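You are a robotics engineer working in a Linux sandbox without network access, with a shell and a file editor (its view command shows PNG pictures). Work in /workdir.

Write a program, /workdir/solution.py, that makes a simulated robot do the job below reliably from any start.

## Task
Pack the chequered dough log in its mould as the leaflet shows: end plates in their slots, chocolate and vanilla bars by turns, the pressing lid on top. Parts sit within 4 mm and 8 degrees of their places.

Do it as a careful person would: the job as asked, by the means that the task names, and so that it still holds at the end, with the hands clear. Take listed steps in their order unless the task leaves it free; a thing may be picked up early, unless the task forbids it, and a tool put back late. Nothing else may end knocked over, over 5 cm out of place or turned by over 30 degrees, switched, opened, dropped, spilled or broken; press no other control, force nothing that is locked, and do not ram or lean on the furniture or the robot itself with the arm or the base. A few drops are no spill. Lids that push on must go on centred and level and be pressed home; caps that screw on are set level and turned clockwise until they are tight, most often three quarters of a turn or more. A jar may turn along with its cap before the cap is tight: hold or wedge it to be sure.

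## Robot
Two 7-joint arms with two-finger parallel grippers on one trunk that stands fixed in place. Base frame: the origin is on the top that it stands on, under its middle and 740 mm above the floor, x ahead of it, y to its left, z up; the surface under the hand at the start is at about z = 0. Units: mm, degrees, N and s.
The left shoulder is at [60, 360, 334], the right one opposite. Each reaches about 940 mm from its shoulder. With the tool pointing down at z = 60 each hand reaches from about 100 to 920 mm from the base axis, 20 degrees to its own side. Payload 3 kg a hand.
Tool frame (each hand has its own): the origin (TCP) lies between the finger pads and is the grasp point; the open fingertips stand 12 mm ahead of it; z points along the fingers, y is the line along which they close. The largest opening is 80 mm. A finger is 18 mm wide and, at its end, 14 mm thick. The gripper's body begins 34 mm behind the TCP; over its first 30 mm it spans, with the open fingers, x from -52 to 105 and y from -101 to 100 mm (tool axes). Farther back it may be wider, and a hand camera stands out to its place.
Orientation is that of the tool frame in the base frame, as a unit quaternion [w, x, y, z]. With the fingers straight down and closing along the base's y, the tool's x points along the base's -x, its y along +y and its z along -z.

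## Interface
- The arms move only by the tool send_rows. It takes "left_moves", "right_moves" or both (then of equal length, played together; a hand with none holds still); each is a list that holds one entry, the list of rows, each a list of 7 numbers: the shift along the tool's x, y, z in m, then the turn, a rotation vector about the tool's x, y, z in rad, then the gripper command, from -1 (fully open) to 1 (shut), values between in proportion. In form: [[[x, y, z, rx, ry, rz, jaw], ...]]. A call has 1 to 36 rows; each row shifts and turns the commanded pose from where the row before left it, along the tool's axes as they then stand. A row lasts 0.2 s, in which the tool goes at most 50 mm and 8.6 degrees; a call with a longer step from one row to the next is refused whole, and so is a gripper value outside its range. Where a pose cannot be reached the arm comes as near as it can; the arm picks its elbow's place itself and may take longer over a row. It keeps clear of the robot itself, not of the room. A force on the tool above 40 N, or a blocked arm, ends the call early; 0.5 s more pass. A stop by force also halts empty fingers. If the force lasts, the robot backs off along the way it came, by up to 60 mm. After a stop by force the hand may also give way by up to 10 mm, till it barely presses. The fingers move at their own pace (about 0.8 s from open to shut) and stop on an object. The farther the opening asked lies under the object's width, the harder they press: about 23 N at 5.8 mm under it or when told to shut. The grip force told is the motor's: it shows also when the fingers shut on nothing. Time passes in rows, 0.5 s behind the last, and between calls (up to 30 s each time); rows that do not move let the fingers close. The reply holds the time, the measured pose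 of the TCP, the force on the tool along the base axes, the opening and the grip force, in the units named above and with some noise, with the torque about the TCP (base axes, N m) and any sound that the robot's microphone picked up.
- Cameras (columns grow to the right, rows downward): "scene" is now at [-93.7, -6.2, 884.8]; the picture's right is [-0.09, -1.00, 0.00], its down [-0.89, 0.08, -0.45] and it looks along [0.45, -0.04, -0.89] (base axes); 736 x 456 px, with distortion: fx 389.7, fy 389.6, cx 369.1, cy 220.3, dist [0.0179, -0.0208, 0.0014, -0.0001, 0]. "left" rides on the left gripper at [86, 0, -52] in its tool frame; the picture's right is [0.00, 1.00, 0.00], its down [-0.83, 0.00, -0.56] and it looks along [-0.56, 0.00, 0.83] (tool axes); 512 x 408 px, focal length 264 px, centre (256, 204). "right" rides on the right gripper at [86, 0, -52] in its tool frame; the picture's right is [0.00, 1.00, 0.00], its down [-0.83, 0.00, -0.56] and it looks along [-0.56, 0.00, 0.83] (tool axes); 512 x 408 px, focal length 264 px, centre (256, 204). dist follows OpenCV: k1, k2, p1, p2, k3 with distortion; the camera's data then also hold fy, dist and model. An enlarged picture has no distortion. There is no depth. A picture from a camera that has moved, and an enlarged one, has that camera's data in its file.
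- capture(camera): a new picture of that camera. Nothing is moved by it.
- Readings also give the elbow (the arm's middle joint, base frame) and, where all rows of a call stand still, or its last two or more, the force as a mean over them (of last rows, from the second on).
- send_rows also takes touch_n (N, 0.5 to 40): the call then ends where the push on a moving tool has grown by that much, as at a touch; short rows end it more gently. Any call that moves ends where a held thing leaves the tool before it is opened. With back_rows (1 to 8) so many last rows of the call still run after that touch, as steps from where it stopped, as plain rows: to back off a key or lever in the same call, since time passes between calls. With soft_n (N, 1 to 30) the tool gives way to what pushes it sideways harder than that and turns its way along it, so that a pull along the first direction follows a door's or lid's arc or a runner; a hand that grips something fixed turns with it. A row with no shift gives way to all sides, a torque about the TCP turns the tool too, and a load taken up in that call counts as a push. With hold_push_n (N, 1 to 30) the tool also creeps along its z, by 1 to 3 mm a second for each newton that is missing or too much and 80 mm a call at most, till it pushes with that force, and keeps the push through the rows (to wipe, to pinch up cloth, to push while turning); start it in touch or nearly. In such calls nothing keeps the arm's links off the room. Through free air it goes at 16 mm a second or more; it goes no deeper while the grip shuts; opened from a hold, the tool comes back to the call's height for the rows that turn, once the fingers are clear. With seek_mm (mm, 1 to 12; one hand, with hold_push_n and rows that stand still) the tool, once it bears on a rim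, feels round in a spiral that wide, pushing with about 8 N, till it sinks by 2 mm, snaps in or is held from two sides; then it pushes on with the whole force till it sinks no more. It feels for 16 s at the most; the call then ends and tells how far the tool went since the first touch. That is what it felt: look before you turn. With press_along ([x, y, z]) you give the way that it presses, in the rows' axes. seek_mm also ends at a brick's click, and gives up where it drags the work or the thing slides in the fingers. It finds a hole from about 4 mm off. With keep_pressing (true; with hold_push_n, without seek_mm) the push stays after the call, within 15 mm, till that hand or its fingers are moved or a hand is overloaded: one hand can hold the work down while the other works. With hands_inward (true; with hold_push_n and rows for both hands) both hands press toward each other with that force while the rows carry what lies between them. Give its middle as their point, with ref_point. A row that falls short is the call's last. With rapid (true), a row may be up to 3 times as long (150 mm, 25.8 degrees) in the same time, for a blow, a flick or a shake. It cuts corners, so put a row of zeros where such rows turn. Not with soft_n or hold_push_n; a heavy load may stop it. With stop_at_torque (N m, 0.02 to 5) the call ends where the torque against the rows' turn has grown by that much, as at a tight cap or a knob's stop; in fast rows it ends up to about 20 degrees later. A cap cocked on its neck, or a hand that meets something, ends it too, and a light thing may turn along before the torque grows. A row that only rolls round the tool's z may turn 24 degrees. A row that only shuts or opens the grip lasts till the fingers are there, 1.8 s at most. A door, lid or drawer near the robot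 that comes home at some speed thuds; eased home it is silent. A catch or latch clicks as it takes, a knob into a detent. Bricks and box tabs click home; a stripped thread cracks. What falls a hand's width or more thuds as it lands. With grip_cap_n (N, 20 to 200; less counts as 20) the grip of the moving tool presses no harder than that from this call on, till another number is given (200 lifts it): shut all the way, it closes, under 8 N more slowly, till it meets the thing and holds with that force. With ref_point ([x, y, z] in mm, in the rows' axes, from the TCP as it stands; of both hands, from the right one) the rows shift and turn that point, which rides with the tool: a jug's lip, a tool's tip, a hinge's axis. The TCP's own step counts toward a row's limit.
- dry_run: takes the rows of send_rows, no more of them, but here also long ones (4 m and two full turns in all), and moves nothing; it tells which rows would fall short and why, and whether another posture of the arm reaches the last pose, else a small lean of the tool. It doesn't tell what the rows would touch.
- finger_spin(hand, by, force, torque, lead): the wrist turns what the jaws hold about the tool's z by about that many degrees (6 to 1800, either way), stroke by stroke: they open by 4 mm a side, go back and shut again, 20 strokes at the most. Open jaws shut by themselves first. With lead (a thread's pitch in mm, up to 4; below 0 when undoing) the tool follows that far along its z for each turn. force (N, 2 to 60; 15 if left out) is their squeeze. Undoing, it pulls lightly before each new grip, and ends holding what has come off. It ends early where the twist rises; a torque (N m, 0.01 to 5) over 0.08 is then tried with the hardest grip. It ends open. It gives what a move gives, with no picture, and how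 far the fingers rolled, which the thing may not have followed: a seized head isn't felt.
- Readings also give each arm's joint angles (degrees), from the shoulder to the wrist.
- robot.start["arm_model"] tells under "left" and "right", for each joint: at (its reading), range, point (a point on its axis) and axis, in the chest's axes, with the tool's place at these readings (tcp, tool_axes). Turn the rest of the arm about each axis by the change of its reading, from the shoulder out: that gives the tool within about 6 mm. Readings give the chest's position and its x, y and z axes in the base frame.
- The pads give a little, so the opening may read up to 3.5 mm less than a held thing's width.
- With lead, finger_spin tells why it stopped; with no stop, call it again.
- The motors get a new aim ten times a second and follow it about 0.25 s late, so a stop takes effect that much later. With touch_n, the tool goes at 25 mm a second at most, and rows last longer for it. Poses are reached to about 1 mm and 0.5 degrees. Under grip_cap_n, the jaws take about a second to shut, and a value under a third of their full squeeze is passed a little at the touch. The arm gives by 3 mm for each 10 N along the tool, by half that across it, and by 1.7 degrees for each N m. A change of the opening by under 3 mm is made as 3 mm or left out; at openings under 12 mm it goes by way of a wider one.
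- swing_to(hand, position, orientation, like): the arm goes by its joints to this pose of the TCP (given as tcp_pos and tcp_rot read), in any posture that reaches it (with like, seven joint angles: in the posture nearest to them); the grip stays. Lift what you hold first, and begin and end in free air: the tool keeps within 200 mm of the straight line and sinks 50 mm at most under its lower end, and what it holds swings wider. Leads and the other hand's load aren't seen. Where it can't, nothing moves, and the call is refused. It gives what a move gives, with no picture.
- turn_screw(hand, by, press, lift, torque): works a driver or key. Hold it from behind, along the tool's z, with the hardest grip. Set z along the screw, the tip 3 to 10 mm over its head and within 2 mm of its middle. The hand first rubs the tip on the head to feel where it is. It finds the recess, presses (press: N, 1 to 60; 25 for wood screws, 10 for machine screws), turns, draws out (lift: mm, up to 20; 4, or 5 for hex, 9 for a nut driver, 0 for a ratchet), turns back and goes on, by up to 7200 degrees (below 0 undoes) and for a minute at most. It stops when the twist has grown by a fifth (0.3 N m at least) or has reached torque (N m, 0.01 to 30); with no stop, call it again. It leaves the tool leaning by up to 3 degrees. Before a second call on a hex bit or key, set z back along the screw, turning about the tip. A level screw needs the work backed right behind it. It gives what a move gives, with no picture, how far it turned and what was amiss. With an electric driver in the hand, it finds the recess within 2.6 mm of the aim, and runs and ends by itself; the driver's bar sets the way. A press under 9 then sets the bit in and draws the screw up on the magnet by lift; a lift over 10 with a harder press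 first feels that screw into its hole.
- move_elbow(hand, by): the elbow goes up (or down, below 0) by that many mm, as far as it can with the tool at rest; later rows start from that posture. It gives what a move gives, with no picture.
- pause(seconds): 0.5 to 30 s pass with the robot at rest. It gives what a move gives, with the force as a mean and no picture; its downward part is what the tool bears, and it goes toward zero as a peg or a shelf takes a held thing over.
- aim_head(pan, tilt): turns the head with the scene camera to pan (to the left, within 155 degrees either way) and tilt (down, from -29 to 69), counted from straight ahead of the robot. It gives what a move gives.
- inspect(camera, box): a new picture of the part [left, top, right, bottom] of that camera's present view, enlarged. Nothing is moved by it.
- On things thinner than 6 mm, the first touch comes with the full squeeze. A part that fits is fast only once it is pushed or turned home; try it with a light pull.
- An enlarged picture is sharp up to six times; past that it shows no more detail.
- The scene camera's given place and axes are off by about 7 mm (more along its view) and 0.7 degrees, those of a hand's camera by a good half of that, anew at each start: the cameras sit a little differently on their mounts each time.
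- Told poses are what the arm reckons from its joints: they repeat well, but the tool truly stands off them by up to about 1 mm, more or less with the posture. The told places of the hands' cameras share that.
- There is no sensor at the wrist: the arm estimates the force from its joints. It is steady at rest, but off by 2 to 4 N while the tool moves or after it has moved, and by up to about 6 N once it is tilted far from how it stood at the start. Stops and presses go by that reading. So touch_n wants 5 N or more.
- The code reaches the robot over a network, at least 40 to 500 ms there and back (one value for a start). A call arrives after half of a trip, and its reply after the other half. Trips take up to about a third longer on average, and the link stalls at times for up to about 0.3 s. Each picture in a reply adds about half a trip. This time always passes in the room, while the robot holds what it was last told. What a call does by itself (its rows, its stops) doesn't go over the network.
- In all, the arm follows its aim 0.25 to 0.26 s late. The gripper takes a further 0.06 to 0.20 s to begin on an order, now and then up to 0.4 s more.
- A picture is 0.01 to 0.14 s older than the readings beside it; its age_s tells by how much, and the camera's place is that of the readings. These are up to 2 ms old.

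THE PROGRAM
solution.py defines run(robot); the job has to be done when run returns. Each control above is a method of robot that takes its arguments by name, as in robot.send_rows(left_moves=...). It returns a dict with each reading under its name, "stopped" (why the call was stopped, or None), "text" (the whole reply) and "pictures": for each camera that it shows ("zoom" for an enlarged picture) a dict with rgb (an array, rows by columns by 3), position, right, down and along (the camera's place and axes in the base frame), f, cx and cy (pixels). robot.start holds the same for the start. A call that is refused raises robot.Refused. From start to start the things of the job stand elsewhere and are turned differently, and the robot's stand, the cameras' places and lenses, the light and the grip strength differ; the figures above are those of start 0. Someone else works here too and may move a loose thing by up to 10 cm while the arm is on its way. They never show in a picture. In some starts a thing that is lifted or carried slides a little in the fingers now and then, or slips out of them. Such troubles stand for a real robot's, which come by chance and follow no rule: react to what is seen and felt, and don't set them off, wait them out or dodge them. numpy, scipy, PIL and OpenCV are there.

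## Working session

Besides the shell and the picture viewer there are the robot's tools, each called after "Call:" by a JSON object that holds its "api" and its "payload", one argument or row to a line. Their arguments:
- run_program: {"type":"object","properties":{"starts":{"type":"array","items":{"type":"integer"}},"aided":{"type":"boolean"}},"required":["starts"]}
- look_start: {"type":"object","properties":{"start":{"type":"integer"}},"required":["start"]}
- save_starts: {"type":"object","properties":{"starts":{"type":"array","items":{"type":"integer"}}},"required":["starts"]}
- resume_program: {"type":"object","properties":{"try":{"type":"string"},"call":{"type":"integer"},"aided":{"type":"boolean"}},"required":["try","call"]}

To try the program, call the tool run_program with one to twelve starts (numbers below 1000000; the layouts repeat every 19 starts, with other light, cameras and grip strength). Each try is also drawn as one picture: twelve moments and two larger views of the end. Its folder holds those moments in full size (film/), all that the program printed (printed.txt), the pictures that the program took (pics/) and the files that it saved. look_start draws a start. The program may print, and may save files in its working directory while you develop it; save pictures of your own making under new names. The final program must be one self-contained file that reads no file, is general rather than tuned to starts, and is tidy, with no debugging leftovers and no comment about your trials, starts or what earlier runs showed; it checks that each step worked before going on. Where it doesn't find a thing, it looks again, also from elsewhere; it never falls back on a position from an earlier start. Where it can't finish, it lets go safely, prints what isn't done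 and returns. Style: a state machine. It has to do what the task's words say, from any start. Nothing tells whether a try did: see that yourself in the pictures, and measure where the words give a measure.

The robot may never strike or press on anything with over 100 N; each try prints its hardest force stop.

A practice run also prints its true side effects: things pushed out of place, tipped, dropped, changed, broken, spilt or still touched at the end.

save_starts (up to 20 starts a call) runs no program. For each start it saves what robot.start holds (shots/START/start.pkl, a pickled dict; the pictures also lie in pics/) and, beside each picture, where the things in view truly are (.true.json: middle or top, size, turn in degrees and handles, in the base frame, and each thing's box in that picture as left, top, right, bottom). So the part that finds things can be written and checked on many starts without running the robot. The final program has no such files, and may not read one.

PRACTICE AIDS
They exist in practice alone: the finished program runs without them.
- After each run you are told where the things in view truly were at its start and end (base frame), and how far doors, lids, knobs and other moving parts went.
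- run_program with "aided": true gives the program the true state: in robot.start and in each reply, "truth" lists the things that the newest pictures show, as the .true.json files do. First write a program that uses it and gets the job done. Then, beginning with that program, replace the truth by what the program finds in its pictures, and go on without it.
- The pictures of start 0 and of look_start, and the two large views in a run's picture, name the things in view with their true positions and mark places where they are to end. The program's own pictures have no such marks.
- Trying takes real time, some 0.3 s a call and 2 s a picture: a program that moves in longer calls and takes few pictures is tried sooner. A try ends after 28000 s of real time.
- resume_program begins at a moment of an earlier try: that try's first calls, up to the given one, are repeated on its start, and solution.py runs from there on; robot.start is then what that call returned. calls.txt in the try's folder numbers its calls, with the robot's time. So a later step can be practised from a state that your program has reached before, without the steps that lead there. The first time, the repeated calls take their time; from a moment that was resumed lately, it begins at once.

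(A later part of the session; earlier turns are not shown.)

Call:
{"api": "run_program", "payload": {
  "starts": [122,123,124,125,126,127,128,129,130,131,132,138],
  "aided": true
}}

```text
start 122: the program ran to its end; ended at 718 s after 500 calls; force stops 0; side effects: none; picture: runs/041_start122/film.png
truly, at the start (base frame, mm): chocolate dough bar middle [272.0, 234.0, 19.0], turned -97.0 degrees; vanilla dough bar middle [300.0, -215.0, 19.0], turned -9.0 degrees; chocolate dough bar middle [321.0, 228.0, 19.0], turned -97.0 degrees; vanilla dough bar middle [292.0, -267.0, 19.0], turned -9.0 degrees; chocolate dough bar middle [371.0, 222.0, 19.0], turned -97.0 degrees; vanilla dough bar middle [284.0, -321.0, 19.0], turned -9.0 degrees; chocolate dough bar middle [429.0, 143.0, 19.0], turned -94.0 degrees; vanilla dough bar middle [265.0, -399.0, 19.0], turned -171.0 degrees; chocolate dough bar middle [474.0, 278.0, 19.0], turned -157.0 degrees; end plate middle [389.0, -365.0, 51.0], turned -99.0 degrees; end plate middle [448.0, -374.0, 51.0], turned -99.0 degrees; pressing lid middle [433.0, -260.0, 28.0], turned -9.0 degrees; leaflet middle [641.0, -83.0, 133.0], turned -93.0 degrees; mould parts board middle [357.0, -304.0, 12.0], turned -99.0 degrees; dough bar board middle [371.0, 222.0, 5.0], turned -97.0 degrees; barrel cap middle [360.0, -610.0, 13.0], turned -90.0 degrees
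truly, at the end (base frame, mm): chocolate dough bar middle [352.0, -50.0, 65.0], turned -89.0 degrees; vanilla dough bar middle [352.0, -50.0, 47.0], turned 90.0 degrees; chocolate dough bar middle [351.0, -50.0, 29.0], turned 90.0 degrees; end plate middle [370.0, -114.0, 61.0], turned 0.0 degrees; end plate middle [370.0, 14.0, 61.0], turned 180.0 degrees; pressing lid middle [371.0, -50.0, 92.0], turned 90.0 degrees
setback in grasp: the pressing lid has slipped
setback in bring: the pressing lid has slipped
the log is packed

start 123: the program ran to its end; ended at 711 s after 421 calls; force stops 0; side effects: none; picture: runs/041_start123/film.png
truly, at the start (base frame, mm): chocolate dough bar middle [203.0, 210.0, 19.0], turned 90.0 degrees; vanilla dough bar middle [181.0, -109.0, 19.0], turned 72.0 degrees; chocolate dough bar middle [261.0, 279.0, 19.0], turned -92.0 degrees; vanilla dough bar middle [232.0, -193.0, 19.0], turned 3.0 degrees; chocolate dough bar middle [311.0, 277.0, 19.0], turned -92.0 degrees; vanilla dough bar middle [250.0, -232.0, 19.0], turned 178.0 degrees; chocolate dough bar middle [355.0, 356.0, 19.0], turned 89.0 degrees; vanilla dough bar middle [214.0, -310.0, 19.0], turned 177.0 degrees; chocolate dough bar middle [442.0, 335.0, 19.0], turned 133.0 degrees; end plate middle [345.0, -270.0, 51.0], turned -87.0 degrees; end plate middle [405.0, -267.0, 51.0], turned -87.0 degrees; pressing lid middle [368.0, -159.0, 28.0], turned 3.0 degrees; leaflet middle [581.0, -9.0, 133.0], turned -85.0 degrees; mould parts board middle [303.0, -217.0, 12.0], turned -87.0 degrees; log mould middle [320.0, 50.0, 43.0], turned -90.0 degrees
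truly, at the end (base frame, mm): chocolate dough bar middle [339.0, 49.0, 65.0], turned 90.0 degrees; chocolate dough bar middle [302.0, 49.0, 65.0], turned -90.0 degrees; vanilla dough bar middle [301.0, 49.0, 47.0], turned -90.0 degrees; chocolate dough bar middle [301.0, 51.0, 29.0], turned -90.0 degrees; vanilla dough bar middle [321.0, 50.0, 65.0], turned -90.0 degrees; chocolate dough bar middle [338.0, 50.0, 29.0], turned 90.0 degrees; end plate middle [320.0, -14.0, 61.0], turned 0.0 degrees; end plate middle [321.0, 114.0, 61.0], turned 0.0 degrees; pressing lid middle [320.0, 50.0, 92.0], turned 90.0 degrees
the log is packed

start 124: the program ran to its end; ended at 673 s after 447 calls; force stops 0; side effects: none; picture: runs/041_start124/film.png
truly, at the start (base frame, mm): chocolate dough bar middle [256.0, 257.0, 19.0], turned -75.0 degrees; vanilla dough bar middle [243.0, -96.0, 9.0], turned -175.0 degrees; chocolate dough bar middle [277.0, 386.0, 19.0], turned -141.0 degrees; vanilla dough bar middle [294.0, -198.0, 19.0], turned 5.0 degrees; chocolate dough bar middle [360.0, 320.0, 19.0], turned -92.0 degrees; vanilla dough bar middle [299.0, -252.0, 19.0], turned 5.0 degrees; chocolate dough bar middle [410.0, 318.0, 19.0], turned -92.0 degrees; vanilla dough bar middle [307.0, -320.0, 19.0], turned 151.0 degrees; chocolate dough bar middle [438.0, 210.0, 19.0], turned -29.0 degrees; end plate middle [411.0, -270.0, 51.0], turned -85.0 degrees; end plate middle [471.0, -264.0, 51.0], turned -85.0 degrees; pressing lid middle [401.0, -96.0, 26.0], turned -161.0 degrees; leaflet middle [651.0, 127.0, 133.0], turned -89.0 degrees; dough bar board middle [360.0, 320.0, 5.0], turned -92.0 degrees; log mould middle [370.0, 50.0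, 43.0], turned -90.0 degrees; mould parts board middle [366.0, -219.0, 12.0], turned -85.0 degrees
truly, at the end (base frame, mm): chocolate dough bar middle [352.0, 49.0, 29.0], turned -90.0 degrees; chocolate dough bar middle [389.0, 49.0, 29.0], turned -90.0 degrees; vanilla dough bar middle [351.0, 49.0, 47.0], turned -90.0 degrees; chocolate dough bar middle [351.0, 49.0, 65.0], turned 90.0 degrees; end plate middle [369.0, -15.0, 61.0], turned 0.0 degrees; end plate middle [369.0, 115.0, 61.0], turned 0.0 degrees; pressing lid middle [370.0, 50.0, 92.0], turned -90.0 degrees
the log is packed

start 125: the program ran to its end; ended at 841 s after 488 calls; force stops 0; side effects: none; picture: runs/041_start125/film.png
truly, at the start (base frame, mm): chocolate dough bar middle [225.0, 264.0, 9.0], turned 80.0 degrees; vanilla dough bar middle [276.0, -196.0, 19.0], turned 19.0 degrees; chocolate dough bar middle [319.0, 201.0, 19.0], turned -94.0 degrees; vanilla dough bar middle [297.0, -270.0, 19.0], turned -11.0 degrees; chocolate dough bar middle [369.0, 197.0, 19.0], turned -94.0 degrees; vanilla dough bar middle [286.0, -323.0, 19.0], turned -11.0 degrees; chocolate dough bar middle [410.0, 150.0, 19.0], turned -98.0 degrees; vanilla dough bar middle [225.0, -388.0, 19.0], turned -146.0 degrees; chocolate dough bar middle [480.0, 263.0, 19.0], turned -79.0 degrees; end plate middle [389.0, -371.0, 51.0], turned -101.0 degrees; end plate middle [448.0, -383.0, 51.0], turned -101.0 degrees; pressing lid middle [446.0, -222.0, 28.0], turned -14.0 degrees; leaflet middle [644.0, -77.0, 133.0], turned -91.0 degrees; mould parts board middle [360.0, -310.0, 12.0], turned -101.0 degrees; dough bar board middle [369.0, 197.0, 5.0], turned -94.0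 degrees; log mould middle [370.0, -50.0, 43.0], turned -90.0 degrees
truly, at the end (base frame, mm): chocolate dough bar middle [352.0, -50.0, 65.0], turned 90.0 degrees; chocolate dough bar middle [352.0, -50.0, 29.0], turned -90.0 degrees; vanilla dough bar middle [351.0, -51.0, 47.0], turned -90.0 degrees; chocolate dough bar middle [389.0, -51.0, 29.0], turned 90.0 degrees; end plate middle [370.0, -115.0, 61.0], turned 0.0 degrees; end plate middle [371.0, 15.0, 61.0], turned 0.0 degrees; pressing lid middle [370.0, -51.0, 92.0], turned -90.0 degrees
setback in close_in: the chocolate bar is no longer where it was
the log is packed

start 126: the program ran to its end; ended at 921 s after 548 calls; force stops 0; side effects: none; picture: runs/041_start126/film.png
truly, at the start (base frame, mm): chocolate dough bar middle [249.0, 284.0, 19.0], turned 69.0 degrees; vanilla dough bar middle [258.0, -208.0, 19.0], turned -34.0 degrees; chocolate dough bar middle [262.0, 152.0, 19.0], turned -6.0 degrees; vanilla dough bar middle [290.0, -283.0, 19.0], turned 0.0 degrees; chocolate dough bar middle [362.0, 204.0, 19.0], turned -92.0 degrees; vanilla dough bar middle [290.0, -337.0, 19.0], turned 0.0 degrees; chocolate dough bar middle [421.0, 245.0, 19.0], turned 90.0 degrees; vanilla dough bar middle [224.0, -420.0, 18.0], turned -138.0 degrees; chocolate dough bar middle [488.0, 134.0, 19.0], turned -79.0 degrees; end plate middle [400.0, -365.0, 51.0], turned -90.0 degrees; end plate middle [460.0, -365.0, 51.0], turned -90.0 degrees; pressing lid middle [449.0, -221.0, 28.0], turned 155.0 degrees; mould parts board middle [360.0, -310.0, 12.0], turned -90.0 degrees; leaflet middle [636.0, -101.0, 133.0], turned -92.0 degrees; dough bar board middle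 [362.0, 204.0, 5.0], turned -92.0 degrees; log mould middle [370.0, -50.0, 43.0], turned -90.0 degrees
truly, at the end (base frame, mm): chocolate dough bar middle [351.0, -49.0, 65.0], turned 90.0 degrees; vanilla dough bar middle [352.0, -51.0, 47.0], turned -90.0 degrees; chocolate dough bar middle [351.0, -51.0, 29.0], turned 91.0 degrees; vanilla dough bar middle [370.0, -51.0, 65.0], turned -90.0 degrees; end plate middle [371.0, -114.0, 61.0], turned 0.0 degrees; end plate middle [370.0, 15.0, 61.0], turned 0.0 degrees; pressing lid middle [370.0, -50.0, 92.0], turned 90.0 degrees
setback in lower: stopped in row 1 (right hand): the force on the tool changed by as much as was asked; the commanded pose now lies on the row's line, as far along as the tool got
setback in close_in: the end plate is no longer where it was
setback in approach: the left arm finds no way
the log is packed

start 127: the program ran to its end; ended at 762 s after 517 calls; force stops 0; side effects: none; picture: runs/041_start127/film.png
truly, at the start (base frame, mm): chocolate dough bar middle [235.0, 311.0, 19.0], turned 131.0 degrees; vanilla dough bar middle [301.0, -100.0, 19.0], turned 135.0 degrees; chocolate dough bar middle [314.0, 355.0, 19.0], turned -86.0 degrees; vanilla dough bar middle [306.0, -187.0, 19.0], turned -4.0 degrees; chocolate dough bar middle [364.0, 358.0, 19.0], turned -86.0 degrees; vanilla dough bar middle [302.0, -241.0, 19.0], turned -4.0 degrees; chocolate dough bar middle [414.0, 362.0, 19.0], turned -86.0 degrees; vanilla dough bar middle [254.0, -327.0, 17.0], turned -25.0 degrees; chocolate dough bar middle [438.0, 267.0, 19.0], turned -3.0 degrees; end plate middle [409.0, -277.0, 51.0], turned -94.0 degrees; end plate middle [469.0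, -282.0, 51.0], turned -94.0 degrees; pressing lid middle [447.0, -141.0, 28.0], turned -147.0 degrees; dough bar board middle [364.0, 358.0, 5.0], turned -86.0 degrees; leaflet middle [625.0, 79.0, 133.0], turned -90.0 degrees; mould parts board middle [373.0, -219.0, 12.0], turned -94.0 degrees; log mould middle [370.0, 50.0, 43.0], turned -90.0 degrees
truly, at the end (base frame, mm): chocolate dough bar middle [351.0, 51.0, 65.0], turned 90.0 degrees; vanilla dough bar middle [351.0, 50.0, 47.0], turned 90.0 degrees; chocolate dough bar middle [352.0, 50.0, 29.0], turned -90.0 degrees; chocolate dough bar middle [389.0, 50.0, 29.0], turned -90.0 degrees; end plate middle [371.0, -14.0, 61.0], turned 0.0 degrees; end plate middle [370.0, 114.0, 61.0], turned -180.0 degrees; pressing lid middle [370.0, 49.0, 92.0], turned -90.0 degrees
setback in approach: the left arm finds no way
setback in approach: the left arm finds no way
the log is packed

start 128: the program ran to its end; ended at 647 s after 447 calls; force stops 0; side effects: none; picture: runs/041_start128/film.png
truly, at the start (base frame, mm): chocolate dough bar middle [256.0, 284.0, 19.0], turned -123.0 degrees; vanilla dough bar middle [238.0, -219.0, 19.0], turned 155.0 degrees; chocolate dough bar middle [312.0, 197.0, 19.0], turned -96.0 degrees; vanilla dough bar middle [290.0, -283.0, 19.0], turned 0.0 degrees; chocolate dough bar middle [362.0, 191.0, 19.0], turned -96.0 degrees; vanilla dough bar middle [298.0, -339.0, 19.0], turned 176.0 degrees; chocolate dough bar middle [411.0, 186.0, 19.0], turned -96.0 degrees; vanilla dough bar middle [255.0, -426.0, 18.0], turned -103.0 degrees; chocolate dough bar middle [501.0, 232.0, 18.0], turned -142.0 degrees; end plate middle [400.0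, -365.0, 51.0], turned -90.0 degrees; end plate middle [460.0, -365.0, 51.0], turned -90.0 degrees; pressing lid middle [446.0, -226.0, 28.0], turned 9.0 degrees; leaflet middle [636.0, -65.0, 133.0], turned -88.0 degrees; dough bar board middle [362.0, 191.0, 5.0], turned -96.0 degrees; log mould middle [370.0, -50.0, 43.0], turned -90.0 degrees; mould parts board middle [360.0, -310.0, 12.0], turned -90.0 degrees
truly, at the end (base frame, mm): chocolate dough bar middle [351.0, -49.0, 65.0], turned -90.0 degrees; chocolate dough bar middle [351.0, -51.0, 29.0], turned -90.0 degrees; vanilla dough bar middle [352.0, -50.0, 47.0], turned -90.0 degrees; chocolate dough bar middle [388.0, -50.0, 65.0], turned 91.0 degrees; end plate middle [371.0, -114.0, 61.0], turned 0.0 degrees; end plate middle [371.0, 14.0, 61.0], turned 180.0 degrees; pressing lid middle [369.0, -50.0, 92.0], turned 90.0 degrees
the log is packed

start 129: the program ran to its end; ended at 907 s after 492 calls; force stops 0; side effects: none; picture: runs/041_start129/film.png
truly, at the start (base frame, mm): chocolate dough bar middle [191.0, 244.0, 18.0], turned 74.0 degrees; vanilla dough bar middle [184.0, -35.0, 9.0], turned 4.0 degrees; chocolate dough bar middle [243.0, 401.0, 19.0], turned -55.0 degrees; vanilla dough bar middle [252.0, -137.0, 19.0], turned 1.0 degrees; chocolate dough bar middle [295.0, 288.0, 19.0], turned 150.0 degrees; vanilla dough bar middle [264.0, -191.0, 19.0], turned -169.0 degrees; chocolate dough bar middle [373.0, 434.0, 19.0], turned 73.0 degrees; vanilla dough bar middle [189.0, -255.0, 18.0], turned 22.0 degrees; chocolate dough bar middle [419.0, 281.0, 19.0], turned -102.0 degrees; end plate middle [364.0, -216.0, 51.0], turned -89.0 degrees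; end plate middle [424.0, -215.0, 51.0], turned -89.0 degrees; pressing lid middle [394.0, -67.0, 28.0], turned 25.0 degrees; leaflet middle [580.0, 85.0, 133.0], turned -90.0 degrees; dough bar board middle [308.0, 369.0, 5.0], turned -86.0 degrees; log mould middle [320.0, 100.0, 43.0], turned -90.0 degrees; mould parts board middle [323.0, -162.0, 12.0], turned -89.0 degrees
truly, at the end (base frame, mm): chocolate dough bar middle [302.0, 101.0, 65.0], turned 90.0 degrees; chocolate dough bar middle [339.0, 102.0, 29.0], turned 90.0 degrees; chocolate dough bar middle [301.0, 99.0, 29.0], turned 90.0 degrees; vanilla dough bar middle [302.0, 102.0, 47.0], turned -90.0 degrees; chocolate dough bar middle [320.0, 100.0, 47.0], turned -90.0 degrees; end plate middle [320.0, 36.0, 61.0], turned 0.0 degrees; end plate middle [319.0, 165.0, 61.0], turned 0.0 degrees; pressing lid middle [319.0, 100.0, 92.0], turned 90.0 degrees
the log is packed

start 130: the program ran to its end; ended at 904 s after 521 calls; force stops 0; side effects: none; picture: runs/041_start130/film.png
truly, at the start (base frame, mm): chocolate dough bar middle [247.0, 354.0, 19.0], turned 98.0 degrees; vanilla dough bar middle [309.0, -181.0, 19.0], turned -6.0 degrees; chocolate dough bar middle [310.0, 258.0, 19.0], turned -98.0 degrees; vanilla dough bar middle [303.0, -233.0, 19.0], turned -6.0 degrees; chocolate dough bar middle [367.0, 256.0, 19.0], turned -89.0 degrees; vanilla dough bar middle [297.0, -287.0, 19.0], turned -6.0 degrees; chocolate dough bar middle [419.0, 261.0, 19.0], turned -105.0 degrees; vanilla dough bar middle [216.0, -363.0, 17.0], turned 49.0 degrees; chocolate dough bar middle [472.0, 244.0, 19.0], turned -104.0 degrees; end plate middle [403.0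, -327.0, 51.0], turned -96.0 degrees; end plate middle [463.0, -334.0, 51.0], turned -96.0 degrees; pressing lid middle [448.0, -203.0, 28.0], turned 117.0 degrees; dough bar board middle [359.0, 251.0, 5.0], turned -98.0 degrees; leaflet middle [632.0, 33.0, 133.0], turned -89.0 degrees; mould parts board middle [370.0, -268.0, 12.0], turned -96.0 degrees; log mould middle [370.0, 0.0, 43.0], turned -90.0 degrees
truly, at the end (base frame, mm): chocolate dough bar middle [351.0, 1.0, 65.0], turned 90.0 degrees; vanilla dough bar middle [352.0, 0.0, 47.0], turned 90.0 degrees; chocolate dough bar middle [351.0, 1.0, 29.0], turned -90.0 degrees; chocolate dough bar middle [370.0, 0.0, 47.0], turned -90.0 degrees; chocolate dough bar middle [389.0, -2.0, 65.0], turned -90.0 degrees; end plate middle [371.0, -64.0, 61.0], turned 0.0 degrees; end plate middle [370.0, 64.0, 61.0], turned -180.0 degrees; pressing lid middle [370.0, 0.0, 92.0], turned 90.0 degrees
setback in close_in: the chocolate bar is no longer where it was
setback in approach: the left arm finds no way
setback in approach: the right arm finds no way
the log is packed

start 131: the program ran to its end; ended at 712 s after 477 calls; force stops 0; side effects: none; picture: runs/041_start131/film.png
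truly, at the start (base frame, mm): chocolate dough bar middle [243.0, 230.0, 19.0], turned -109.0 degrees; vanilla dough bar middle [290.0, -130.0, 19.0], turned 0.0 degrees; chocolate dough bar middle [287.0, 370.0, 19.0], turned -110.0 degrees; vanilla dough bar middle [249.0, -172.0, 19.0], turned -8.0 degrees; chocolate dough bar middle [368.0, 327.0, 19.0], turned -93.0 degrees; vanilla dough bar middle [232.0, -246.0, 19.0], turned 165.0 degrees; chocolate dough bar middle [430.0, 265.0, 19.0], turned 61.0 degrees; vanilla dough bar middle [315.0, -315.0, 19.0], turned 18.0 degrees; chocolate dough bar middle [499.0, 400.0, 19.0], turned 38.0 degrees; end plate middle [400.0, -265.0, 51.0], turned -90.0 degrees; end plate middle [460.0, -265.0, 51.0], turned -90.0 degrees; pressing lid middle [398.0, -116.0, 28.0], turned -85.0 degrees; leaflet middle [632.0, 17.0, 133.0], turned -87.0 degrees; dough bar board middle [368.0, 327.0, 5.0], turned -93.0 degrees; log mould middle [370.0, 50.0, 43.0], turned -90.0 degrees
truly, at the end (base frame, mm): chocolate dough bar middle [352.0, 49.0, 65.0], turned -89.0 degrees; vanilla dough bar middle [351.0, 49.0, 47.0], turned -90.0 degrees; chocolate dough bar middle [352.0, 51.0, 29.0], turned 90.0 degrees; chocolate dough bar middle [389.0, 49.0, 29.0], turned -90.0 degrees; end plate middle [371.0, -14.0, 61.0], turned -1.0 degrees; end plate middle [370.0, 114.0, 61.0], turned -180.0 degrees; pressing lid middle [370.0, 49.0, 92.0], turned -90.0 degrees
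setback in get_bearings: the left camera does not show the mould where it was
setback in get_bearings: the left camera does not show the mould where it was
the log is packed

start 132: the program ran to its end; ended at 711 s after 502 calls; force stops 0; side effects: none; picture: runs/041_start132/film.png
truly, at the start (base frame, mm): chocolate dough bar middle [205.0, 240.0, 9.0], turned -87.0 degrees; vanilla dough bar middle [238.0, -237.0, 19.0], turned -110.0 degrees; chocolate dough bar middle [312.0, 189.0, 19.0], turned -86.0 degrees; vanilla dough bar middle [284.0, -315.0, 19.0], turned 13.0 degrees; chocolate dough bar middle [362.0, 192.0, 19.0], turned -86.0 degrees; vanilla dough bar middle [296.0, -367.0, 19.0], turned 13.0 degrees; chocolate dough bar middle [412.0, 195.0, 19.0], turned -86.0 degrees; vanilla dough bar middle [308.0, -419.0, 19.0], turned 13.0 degrees; chocolate dough bar middle [456.0, 231.0, 19.0], turned 101.0 degrees; end plate middle [409.0, -369.0, 51.0], turned -77.0 degrees; end plate middle [468.0, -355.0, 51.0], turned -77.0 degrees; pressing lid middle [433.0, -278.0, 28.0], turned 12.0 degrees; leaflet middle [638.0, 7.0, 133.0], turned -86.0 degrees; mould parts board middle [358.0, -325.0, 12.0], turned -77.0 degrees; log mould middle [370.0, -50.0, 43.0], turned -90.0 degrees; dough bar board middle [362.0, 192.0, 5.0], turned -86.0 degrees
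truly, at the end (base frame, mm): chocolate dough bar middle [351.0, -48.0, 65.0], turned -90.0 degrees; vanilla dough bar middle [351.0, -51.0, 47.0], turned -90.0 degrees; chocolate dough bar middle [351.0, -51.0, 29.0], turned 90.0 degrees; chocolate dough bar middle [388.0, -50.0, 29.0], turned -90.0 degrees; end plate middle [370.0, -114.0, 61.0], turned 0.0 degrees; end plate middle [369.0, 15.0, 61.0], turned 0.0 degrees; pressing lid middle [369.0, -50.0, 92.0], turned 90.0 degrees
setback in lower: the chocolate bar has slid too far in the fingers
the log is packed

start 138: the program ran to its end; ended at 693 s after 432 calls; force stops 0; side effects: none; picture: runs/041_start138/film.png
truly, at the start (base frame, mm): chocolate dough bar middle [265.0, 209.0, 19.0], turned 3.0 degrees; vanilla dough bar middle [221.0, -124.0, 19.0], turned -30.0 degrees; chocolate dough bar middle [308.0, 305.0, 19.0], turned -84.0 degrees; vanilla dough bar middle [293.0, -186.0, 19.0], turned 9.0 degrees; chocolate dough bar middle [358.0, 310.0, 19.0], turned -84.0 degrees; vanilla dough bar middle [301.0, -239.0, 19.0], turned 9.0 degrees; chocolate dough bar middle [408.0, 315.0, 19.0], turned -84.0 degrees; vanilla dough bar middle [309.0, -291.0, 19.0], turned 9.0 degrees; chocolate dough bar middle [488.0, 270.0, 19.0], turned -90.0 degrees; end plate middle [414.0, -250.0, 51.0], turned -81.0 degrees; end plate middle [474.0, -241.0, 51.0], turned -81.0 degrees; pressing lid middle [425.0, -137.0, 28.0], turned 9.0 degrees; leaflet middle [652.0, 97.0, 133.0], turned -92.0 degrees; dough bar board middle [358.0, 310.0, 5.0], turned -84.0 degrees; mould parts board middle [366.0, -202.0, 12.0], turned -81.0 degrees; log mould middle [370.0, 50.0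, 43.0], turned -90.0 degrees
truly, at the end (base frame, mm): chocolate dough bar middle [351.0, 51.0, 29.0], turned -90.0 degrees; chocolate dough bar middle [351.0, 51.0, 65.0], turned -90.0 degrees; vanilla dough bar middle [353.0, 50.0, 47.0], turned -90.0 degrees; chocolate dough bar middle [388.0, 49.0, 29.0], turned 90.0 degrees; end plate middle [370.0, -14.0, 61.0], turned 0.0 degrees; end plate middle [369.0, 115.0, 61.0], turned 0.0 degrees; pressing lid middle [370.0, 50.0, 92.0], turned 90.0 degrees
setback in grasp: the chocolate bar has slipped
the log is packed
```

```bash
cd /workdir; cat build.sh; wc -l src/*; ls runs | tail -14
```

```text
cd /workdir; case "$1" in final) cat src/*.py;; "") cat src/*.py dev/debug.py;; *) cat src/*.py dev/debug.py dev/$1.py;; esac > solution.py; python -m py_compile solution.py && wc -l solution.py
  254 src/a_geometry.py
  164 src/b_shapes.py
  403 src/c_vision.py
  140 src/d_bench.py
  153 src/e_arm.py
  328 src/f_plan.py
  340 src/g_job.py
 1782 total
040_start120
040_start121
041_start122
041_start123
041_start124
041_start125
041_start126
041_start127
041_start128
041_start129
041_start130
041_start131
041_start132
041_start138
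```

```bash
cd /workdir; cat src/e_arm.py
```

```text
# ---------------------------------------------------------------- the arms

class Arm:
    """One arm with its gripper and camera."""

    PARK = np.array([0.0, -45, 0, 115, 0, 110, 0])
    CAMERA_PLACE = 86.4, 0, -52.2
    HAND_ENDS = np.array([[0, 104, -40], [0, -104, -40], [0, 104, -95], [0, -104, -95], [105, 0, -60], [0, 0, 0]], float)
    RADII = np.array([60.0] * 4 + [10.0] * 6)     # of the two wrist joints, the forearm, the elbow and the hand's ends

    def __init__(self, robot, name):
        self.robot, self.name, self.opening = robot, name, 80.0
        self.joints = Kinematics(robot.start['arm_model'][name], np.array(robot.start['chest position']))
        self.shoulder = self.joints.point[1]
        parked = Boxes.spanning(((-65, 65), (-130, 130), (-65, 65)), ((-250, 300), (-110, 110), (230, 700)))
        self.other_arm = parked.at(frame(self.shoulder * (1, -1, 1)))
        self.camera, self.bias = Camera(robot, name), np.zeros(3)
        self.read(robot.start)
        self.mount = frame(self.CAMERA_PLACE, (inverse(self.pose) @ Camera.pose_in(robot.start['pictures'][name]))[:3, :3])

    def read(self, reply, asked=None):
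        """Takes in a reply. Rows go on from the commanded pose: the one asked for, if the tool has got there."""
        w, x, y, z = reply[f'{self.name}_tcp_rot']
        self.pose = frame(reply[f'{self.name}_tcp_pos'] + self.bias, Rotation.from_quat([x, y, z, w]).as_matrix())
        self.q, self.width = np.array(reply[f'{self.name}_joint angles']), reply[f'{self.name}_grip_width']
        self.holds = self.width > 1.5 and reply[f'{self.name}_grasp_force'] > 0.3
        reached = asked is not None and not reply['stopped'] and max(apart(asked, self.pose)) < 2
        self.commanded = between(asked, self.pose, 0.3) if reached else self.pose
        return reply['stopped']

    @property
    def hand(self):
        return Thing(hand_shape(round(self.width)), self.pose)

    def look(self, points, tiles=1):
        """A view from the hand; from then on the tool's place is reckoned as that view's camera tells it."""
        view = self.camera.look(self.pose @ self.mount, points, tiles)
        shift = (view.told @ inverse(self.mount) - self.pose)[:3, 3]
        self.bias, self.pose, self.commanded = self.bias + shift, frame(shift) @ self.pose, frame(shift) @ self.commanded
        return view

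    def rows(self, poses):
        steps = [inverse(A) @ B for A, B in zip([self.commanded] + poses, poses)]
        return [[*(S[:3, 3] / 1000).tolist(), *np.radians(turn_vector(S[:3, :3])).tolist(), 1 - self.opening / 40] for S in steps]

    def try_move(self, *way, step=25.0, **options):
        """Moves the tool straight from pose to pose; gives why it was stopped, if it was."""
        poses, stopped = glide([self.commanded, *way], step), None
        while poses and not stopped:
            part, poses = poses[:36], poses[36:]
            stopped = self.read(self.robot.send_rows(**{f'{self.name}_moves': [self.rows(part)]}, **options), part[-1])
        return stopped

    def move(self, *way, step=25.0):
        stopped = self.try_move(*way, step=step)
        if stopped or max(apart(self.pose, way[-1])) > 4:
            raise Setback(stopped or f'the {self.name} arm fell short')

    def ease(self, pose):
        """Moves the tool gently to a pose; a touch just before it counts as being there."""
        stopped = self.try_move(pose, touch_n=7)
        if max(apart(self.pose, pose)) > 2.5 or (stopped and 'force' not in stopped):
            raise Setback(stopped or f'the {self.name} arm fell short')

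    def can_follow(self, way):
        """Whether the robot finds that the tool can go along a way from where it is."""
        rows = self.rows(glide([self.commanded, *way], 150, 45))
        verdict = self.robot.dry_run(**{f'{self.name}_moves': [rows[:36]]})
        return not verdict.get(f'{self.name} hand would fall short')

    def set_jaws(self, opening):
        self.opening = opening
        return self.try_move(self.commanded)

    def ready_jaws(self, opening):
        """Opens the empty jaws from fully shut: they move in whole mm from there, so that a soft grip comes out exact."""
        self.set_jaws(0.0)
        self.set_jaws(opening)

    def room(self, chain, tall):
        """For each chain, how many mm the arm keeps from the robot's own body and from tall things."""
        points, _, tcp, tool = chain
        limbs = np.stack([points[:, 6], points[:, 5], (points[:, 5] + points[:, 3]) / 2, points[:, 3]], 1)
        balls = np.concatenate([limbs, tcp[:, None] + apply(tool[:, None], self.HAND_ENDS)], 1)
        room = self.other_arm.distance(balls)
        room[:, 1:4] = np.minimum(room[:, 1:4], tall.distance(limbs[:, 1:]))
        columns = [(self.shoulder * (1, side, height), radius) for side in SIGNS for height, radius in ((1, 85), (0.35, 102))]
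        for top, radius in columns + [((0, 0, 900), 35)]:
            room = np.minimum(room, np.linalg.norm(np.maximum(balls - top, (-1e4, -1e4, 0)), axis=-1) - radius)
        return (room - self.RADII).min(1)

    def follow(self, q, way, tall):
        """Takes postures along a way of the tool; gives the margin that each keeps, in degrees, and its last posture."""
        q, margin = q.copy(), np.full(len(q), 30.0)
        for pose in glide(way + way[-1:], 35, 11):
            live = margin > 0
            if not live.any():
                break
            chain = self.joints.forward(q[live])
            step = self.joints.step(chain, pose)
            q[live] += step
            margin[live] = np.min([margin[live], self.joints.slack(q[live]), self.room(chain, tall) / 2, 35 - np.abs(step).max(1)], 0)
        return margin, q

    def through(self, way_in, way_on, tall):
        """The postures in which the tool can come along one way and go on by another: the first, their margins, the last."""
        q = self.joints.postures(way_in[-1], 6)
        margin, first = self.follow(q, way_in[::-1], tall)
        onward, last = self.follow(q[margin > 3], way_in[-1:] + way_on, tall)
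        return first[margin > 3], np.minimum(margin[margin > 3], onward), last

    def path(self, route, step):
        """Postures in even steps from the present one through those of a route."""
        legs = zip([self.q] + route, route)
        return [q for a, b in legs for q in np.linspace(a, b, int(np.ceil(np.abs(b - a).max() / step)) + 1)[1:]]

    def routes(self, goal, obstacles, straight):
        """The clear routes to a posture, the best first: straight there, or by way of more or less folded postures."""
        def clearance(q):
            return hand_shape(80).bulk.at(*self.joints.poses(q)).gap(obstacles, 50), self.room(self.joints.forward(q), obstacles)

        gap, room = clearance(self.path([goal], 4))
        if straight and gap >= 50 and room.min() > 20:
            return [[goal]]
        here, there = (np.array([q[0], *self.PARK[1:6], q[6]]) - q for q in (self.q, goal))
        least, found = min(clearance([self.q, goal])[0] - 3, 12), []
        for a, b in [*itertools.product((0, 1), repeat=2), *np.random.default_rng(0).uniform(0, 1, (40, 2, 7))]:
            route = [self.q + a * here, goal + b * there, goal]
            gap, room = clearance(self.path(route, 4))
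            if gap > least and room.min() > -15:
                found.append((10 * len(self.path(route, 50)) - 20 * gap + np.maximum(50 - room, 0).sum() / 2, route))
        return [route for _, route in sorted(found, key=lambda option: option[0])]

    def swing(self, goal, obstacles):
        """Takes the empty hand to a posture through free air."""
        for attempt in range(3):
            if np.abs(goal - self.q).max() < 3:
                return
            for route in self.routes(goal, obstacles, attempt == 0)[attempt:attempt + 1]:
                with contextlib.suppress(self.robot.Refused):
                    for q in self.path(route, 50 / (1 + attempt)):
                        self.swing_to(q)
                    return
        raise Setback(f'the {self.name} arm finds no way')

    def swing_to(self, q):
        pose = self.joints.poses(q)[0]
        x, y, z, w = Rotation.from_matrix(pose[:3, :3]).as_quat().tolist()
        stopped = self.read(self.robot.swing_to(hand=self.name, position=pose[:3, 3].tolist(), orientation=[w, x, y, z], like=q.tolist()))
        if stopped:
            raise Setback(stopped)
```

```bash
cd /workdir; for s in 126 127 130; do echo == $s; grep -n "^[a-z]\|plan \|!!\|STOPPED\|REFUSED" runs/041_start$s/log.txt | grep -B4 -A3 "finds no way" | cut -c1-260; done
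```

```text
== 126
511:approach #411 t=648 cpu=130 bar 2 of layer 3
512:   REFUSED swing_to it found no way there; nothing moved {'hand': 'left', 'position': [254.75944774441717, -381.6799480481081, 200.49918290580285], 'orientation': [0.08412427767157718, 0.9340378161252797, 0.34540464137439403, -0.03452676745917181], 'like':
513:   REFUSED swing_to it found no way there; nothing moved {'hand': 'left', 'position': [254.75944774441717, -381.6799480481081, 200.49918290580285], 'orientation': [0.08412427767157718, 0.9340378161252797, 0.34540464137439403, -0.03452676745917181], 'like':
514:   REFUSED swing_to it found no way there; nothing moved {'hand': 'left', 'position': [244.8287174366397, -311.0234679206253, 176.86259844037392], 'orientation': [-0.05305722552632836, 0.9355996408720614, 0.3487056786251377, -0.015575381667888025], 'like':
515:  !! Setback('the left arm finds no way')
516:recover #422 t=696 cpu=130 bar 2 of layer 3
518:choose #423 t=698 cpu=130 bar 2 of layer 3
519:   plan left [ 223.  -420.5   18. ] cost 13 Drag [ 297.2 -353.4   18.    -4.5  -10.3   41.5] 180 (0, -30) 35.0
== 127
465:approach #347 t=492 cpu=124 bar 2 of layer 3
466:   REFUSED swing_to it found no way there; nothing moved {'hand': 'left', 'position': [281.7393146554648, -362.3794695479123, 190.26247216544795], 'orientation': [-0.1316448053134584, 0.9553454000555118, -0.2362249517931915, 0.11909065444886917], 'like': [
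467:   REFUSED swing_to it found no way there; nothing moved {'hand': 'left', 'position': [284.5087423148624, -260.9103447726578, 146.74499428506147], 'orientation': [-0.27421991264734874, 0.9422044302004207, -0.19065964285060805, 0.02651700975712545], 'like':
468:   REFUSED swing_to it found no way there; nothing moved {'hand': 'left', 'position': [278.88542802008806, -303.55569541023215, 174.99632941924], 'orientation': [-0.19394967201217142, 0.954001736063166, -0.21711776385334114, 0.07158274187373186], 'like': [
469:  !! Setback('the left arm finds no way')
470:recover #359 t=521 cpu=125 bar 2 of layer 3
472:choose #360 t=523 cpu=125 bar 2 of layer 3
473:   plan left [ 254.4 -328.7   17.2] cost 25 Push [ 345.3 -370.4   17.2   -3.5  -45.4  148.2] -90 [-42.  -0.  -0.] -4.0
--
496:approach #374 t=556 cpu=148 bar 2 of layer 3
497:   REFUSED swing_to it found no way there; nothing moved {'hand': 'left', 'position': [284.5167324333105, -361.26280730069783, 186.30217468026746], 'orientation': [-0.13265961788055095, 0.9526919983795011, -0.255609022239066, 0.0971772080142641], 'like': [
498:   REFUSED swing_to it found no way there; nothing moved {'hand': 'left', 'position': [298.4676354902683, -249.4857644601256, 190.10103246751873], 'orientation': [-0.31113392375829185, 0.9180503971864066, -0.23354165171792923, 0.0764031846555639], 'like': 
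499:   REFUSED swing_to it found no way there; nothing moved {'hand': 'left', 'position': [278.8478646914392, -265.43594213475785, 150.09625010653482], 'orientation': [-0.2647324268194168, 0.9396455024411082, -0.21673838197853482, 0.0027469455448000404], 'like
500:  !! Setback('the left arm finds no way')
501:recover #385 t=581 cpu=149 bar 2 of layer 3
503:choose #386 t=583 cpu=149 bar 2 of layer 3
504:   plan left [ 255.4 -327.7   18.2] cost 11 Drag [ 342.4 -225.1   18.2  -15.9   21.  -150.8] 0 (15, 0) 35.0
== 130
452:approach #336 t=531 cpu=115 bar 2 of layer 3
453:   REFUSED swing_to it found no way there; nothing moved {'hand': 'left', 'position': [241.3213428117079, -319.6036690266615, 197.93890835953215], 'orientation': [0.10556234673640509, 0.9104420139787155, 0.3985678571727833, -0.03309974867849169], 'like': [
454:   REFUSED swing_to it found no way there; nothing moved {'hand': 'left', 'position': [241.3213428117079, -319.6036690266615, 197.93890835953215], 'orientation': [0.10556234673640509, 0.9104420139787155, 0.3985678571727833, -0.03309974867849169], 'like': [
455:   REFUSED swing_to it found no way there; nothing moved {'hand': 'left', 'position': [241.3213428117079, -319.6036690266615, 197.93890835953215], 'orientation': [0.10556234673640509, 0.9104420139787155, 0.3985678571727833, -0.03309974867849169], 'like': [
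456:  !! Setback('the left arm finds no way')
457:recover #348 t=575 cpu=115 bar 2 of layer 3
459:choose #349 t=577 cpu=115 bar 2 of layer 3
460:   plan left [ 214.9 -364.3   16.8] cost 11 Drag [ 280.4 -288.7   16.8   -6.2  -10.2   48.4] 180 (0, -30) 35.0
--
526:approach #394 t=663 cpu=157 bar 3 of layer 3
527:   REFUSED swing_to it found no way there; nothing moved {'hand': 'right', 'position': [240.86313245614713, 394.0573170361522, 224.0779709512504], 'orientation': [-0.10429011482552278, 0.9922468798625524, 0.06722921873303359, -0.007066364075983395], 'like'
528:   REFUSED swing_to it found no way there; nothing moved {'hand': 'right', 'position': [240.86313245614713, 394.0573170361522, 224.0779709512504], 'orientation': [-0.10429011482552278, 0.9922468798625524, 0.06722921873303359, -0.007066364075983395], 'like'
529:   REFUSED swing_to it found no way there; nothing moved {'hand': 'right', 'position': [240.86313245614713, 394.0573170361522, 224.0779709512504], 'orientation': [-0.10429011482552278, 0.9922468798625524, 0.06722921873303359, -0.007066364075983395], 'like'
530:  !! Setback('the right arm finds no way')
531:recover #408 t=704 cpu=157 bar 3 of layer 3
533:choose #409 t=706 cpu=157 bar 3 of layer 3
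534:   plan left [246.3 354.4  19. ] cost 29 Push [269.2 186.   19.    0.   -0.   97.8] 0 [-42.  -0.  -0.] -4.0
```

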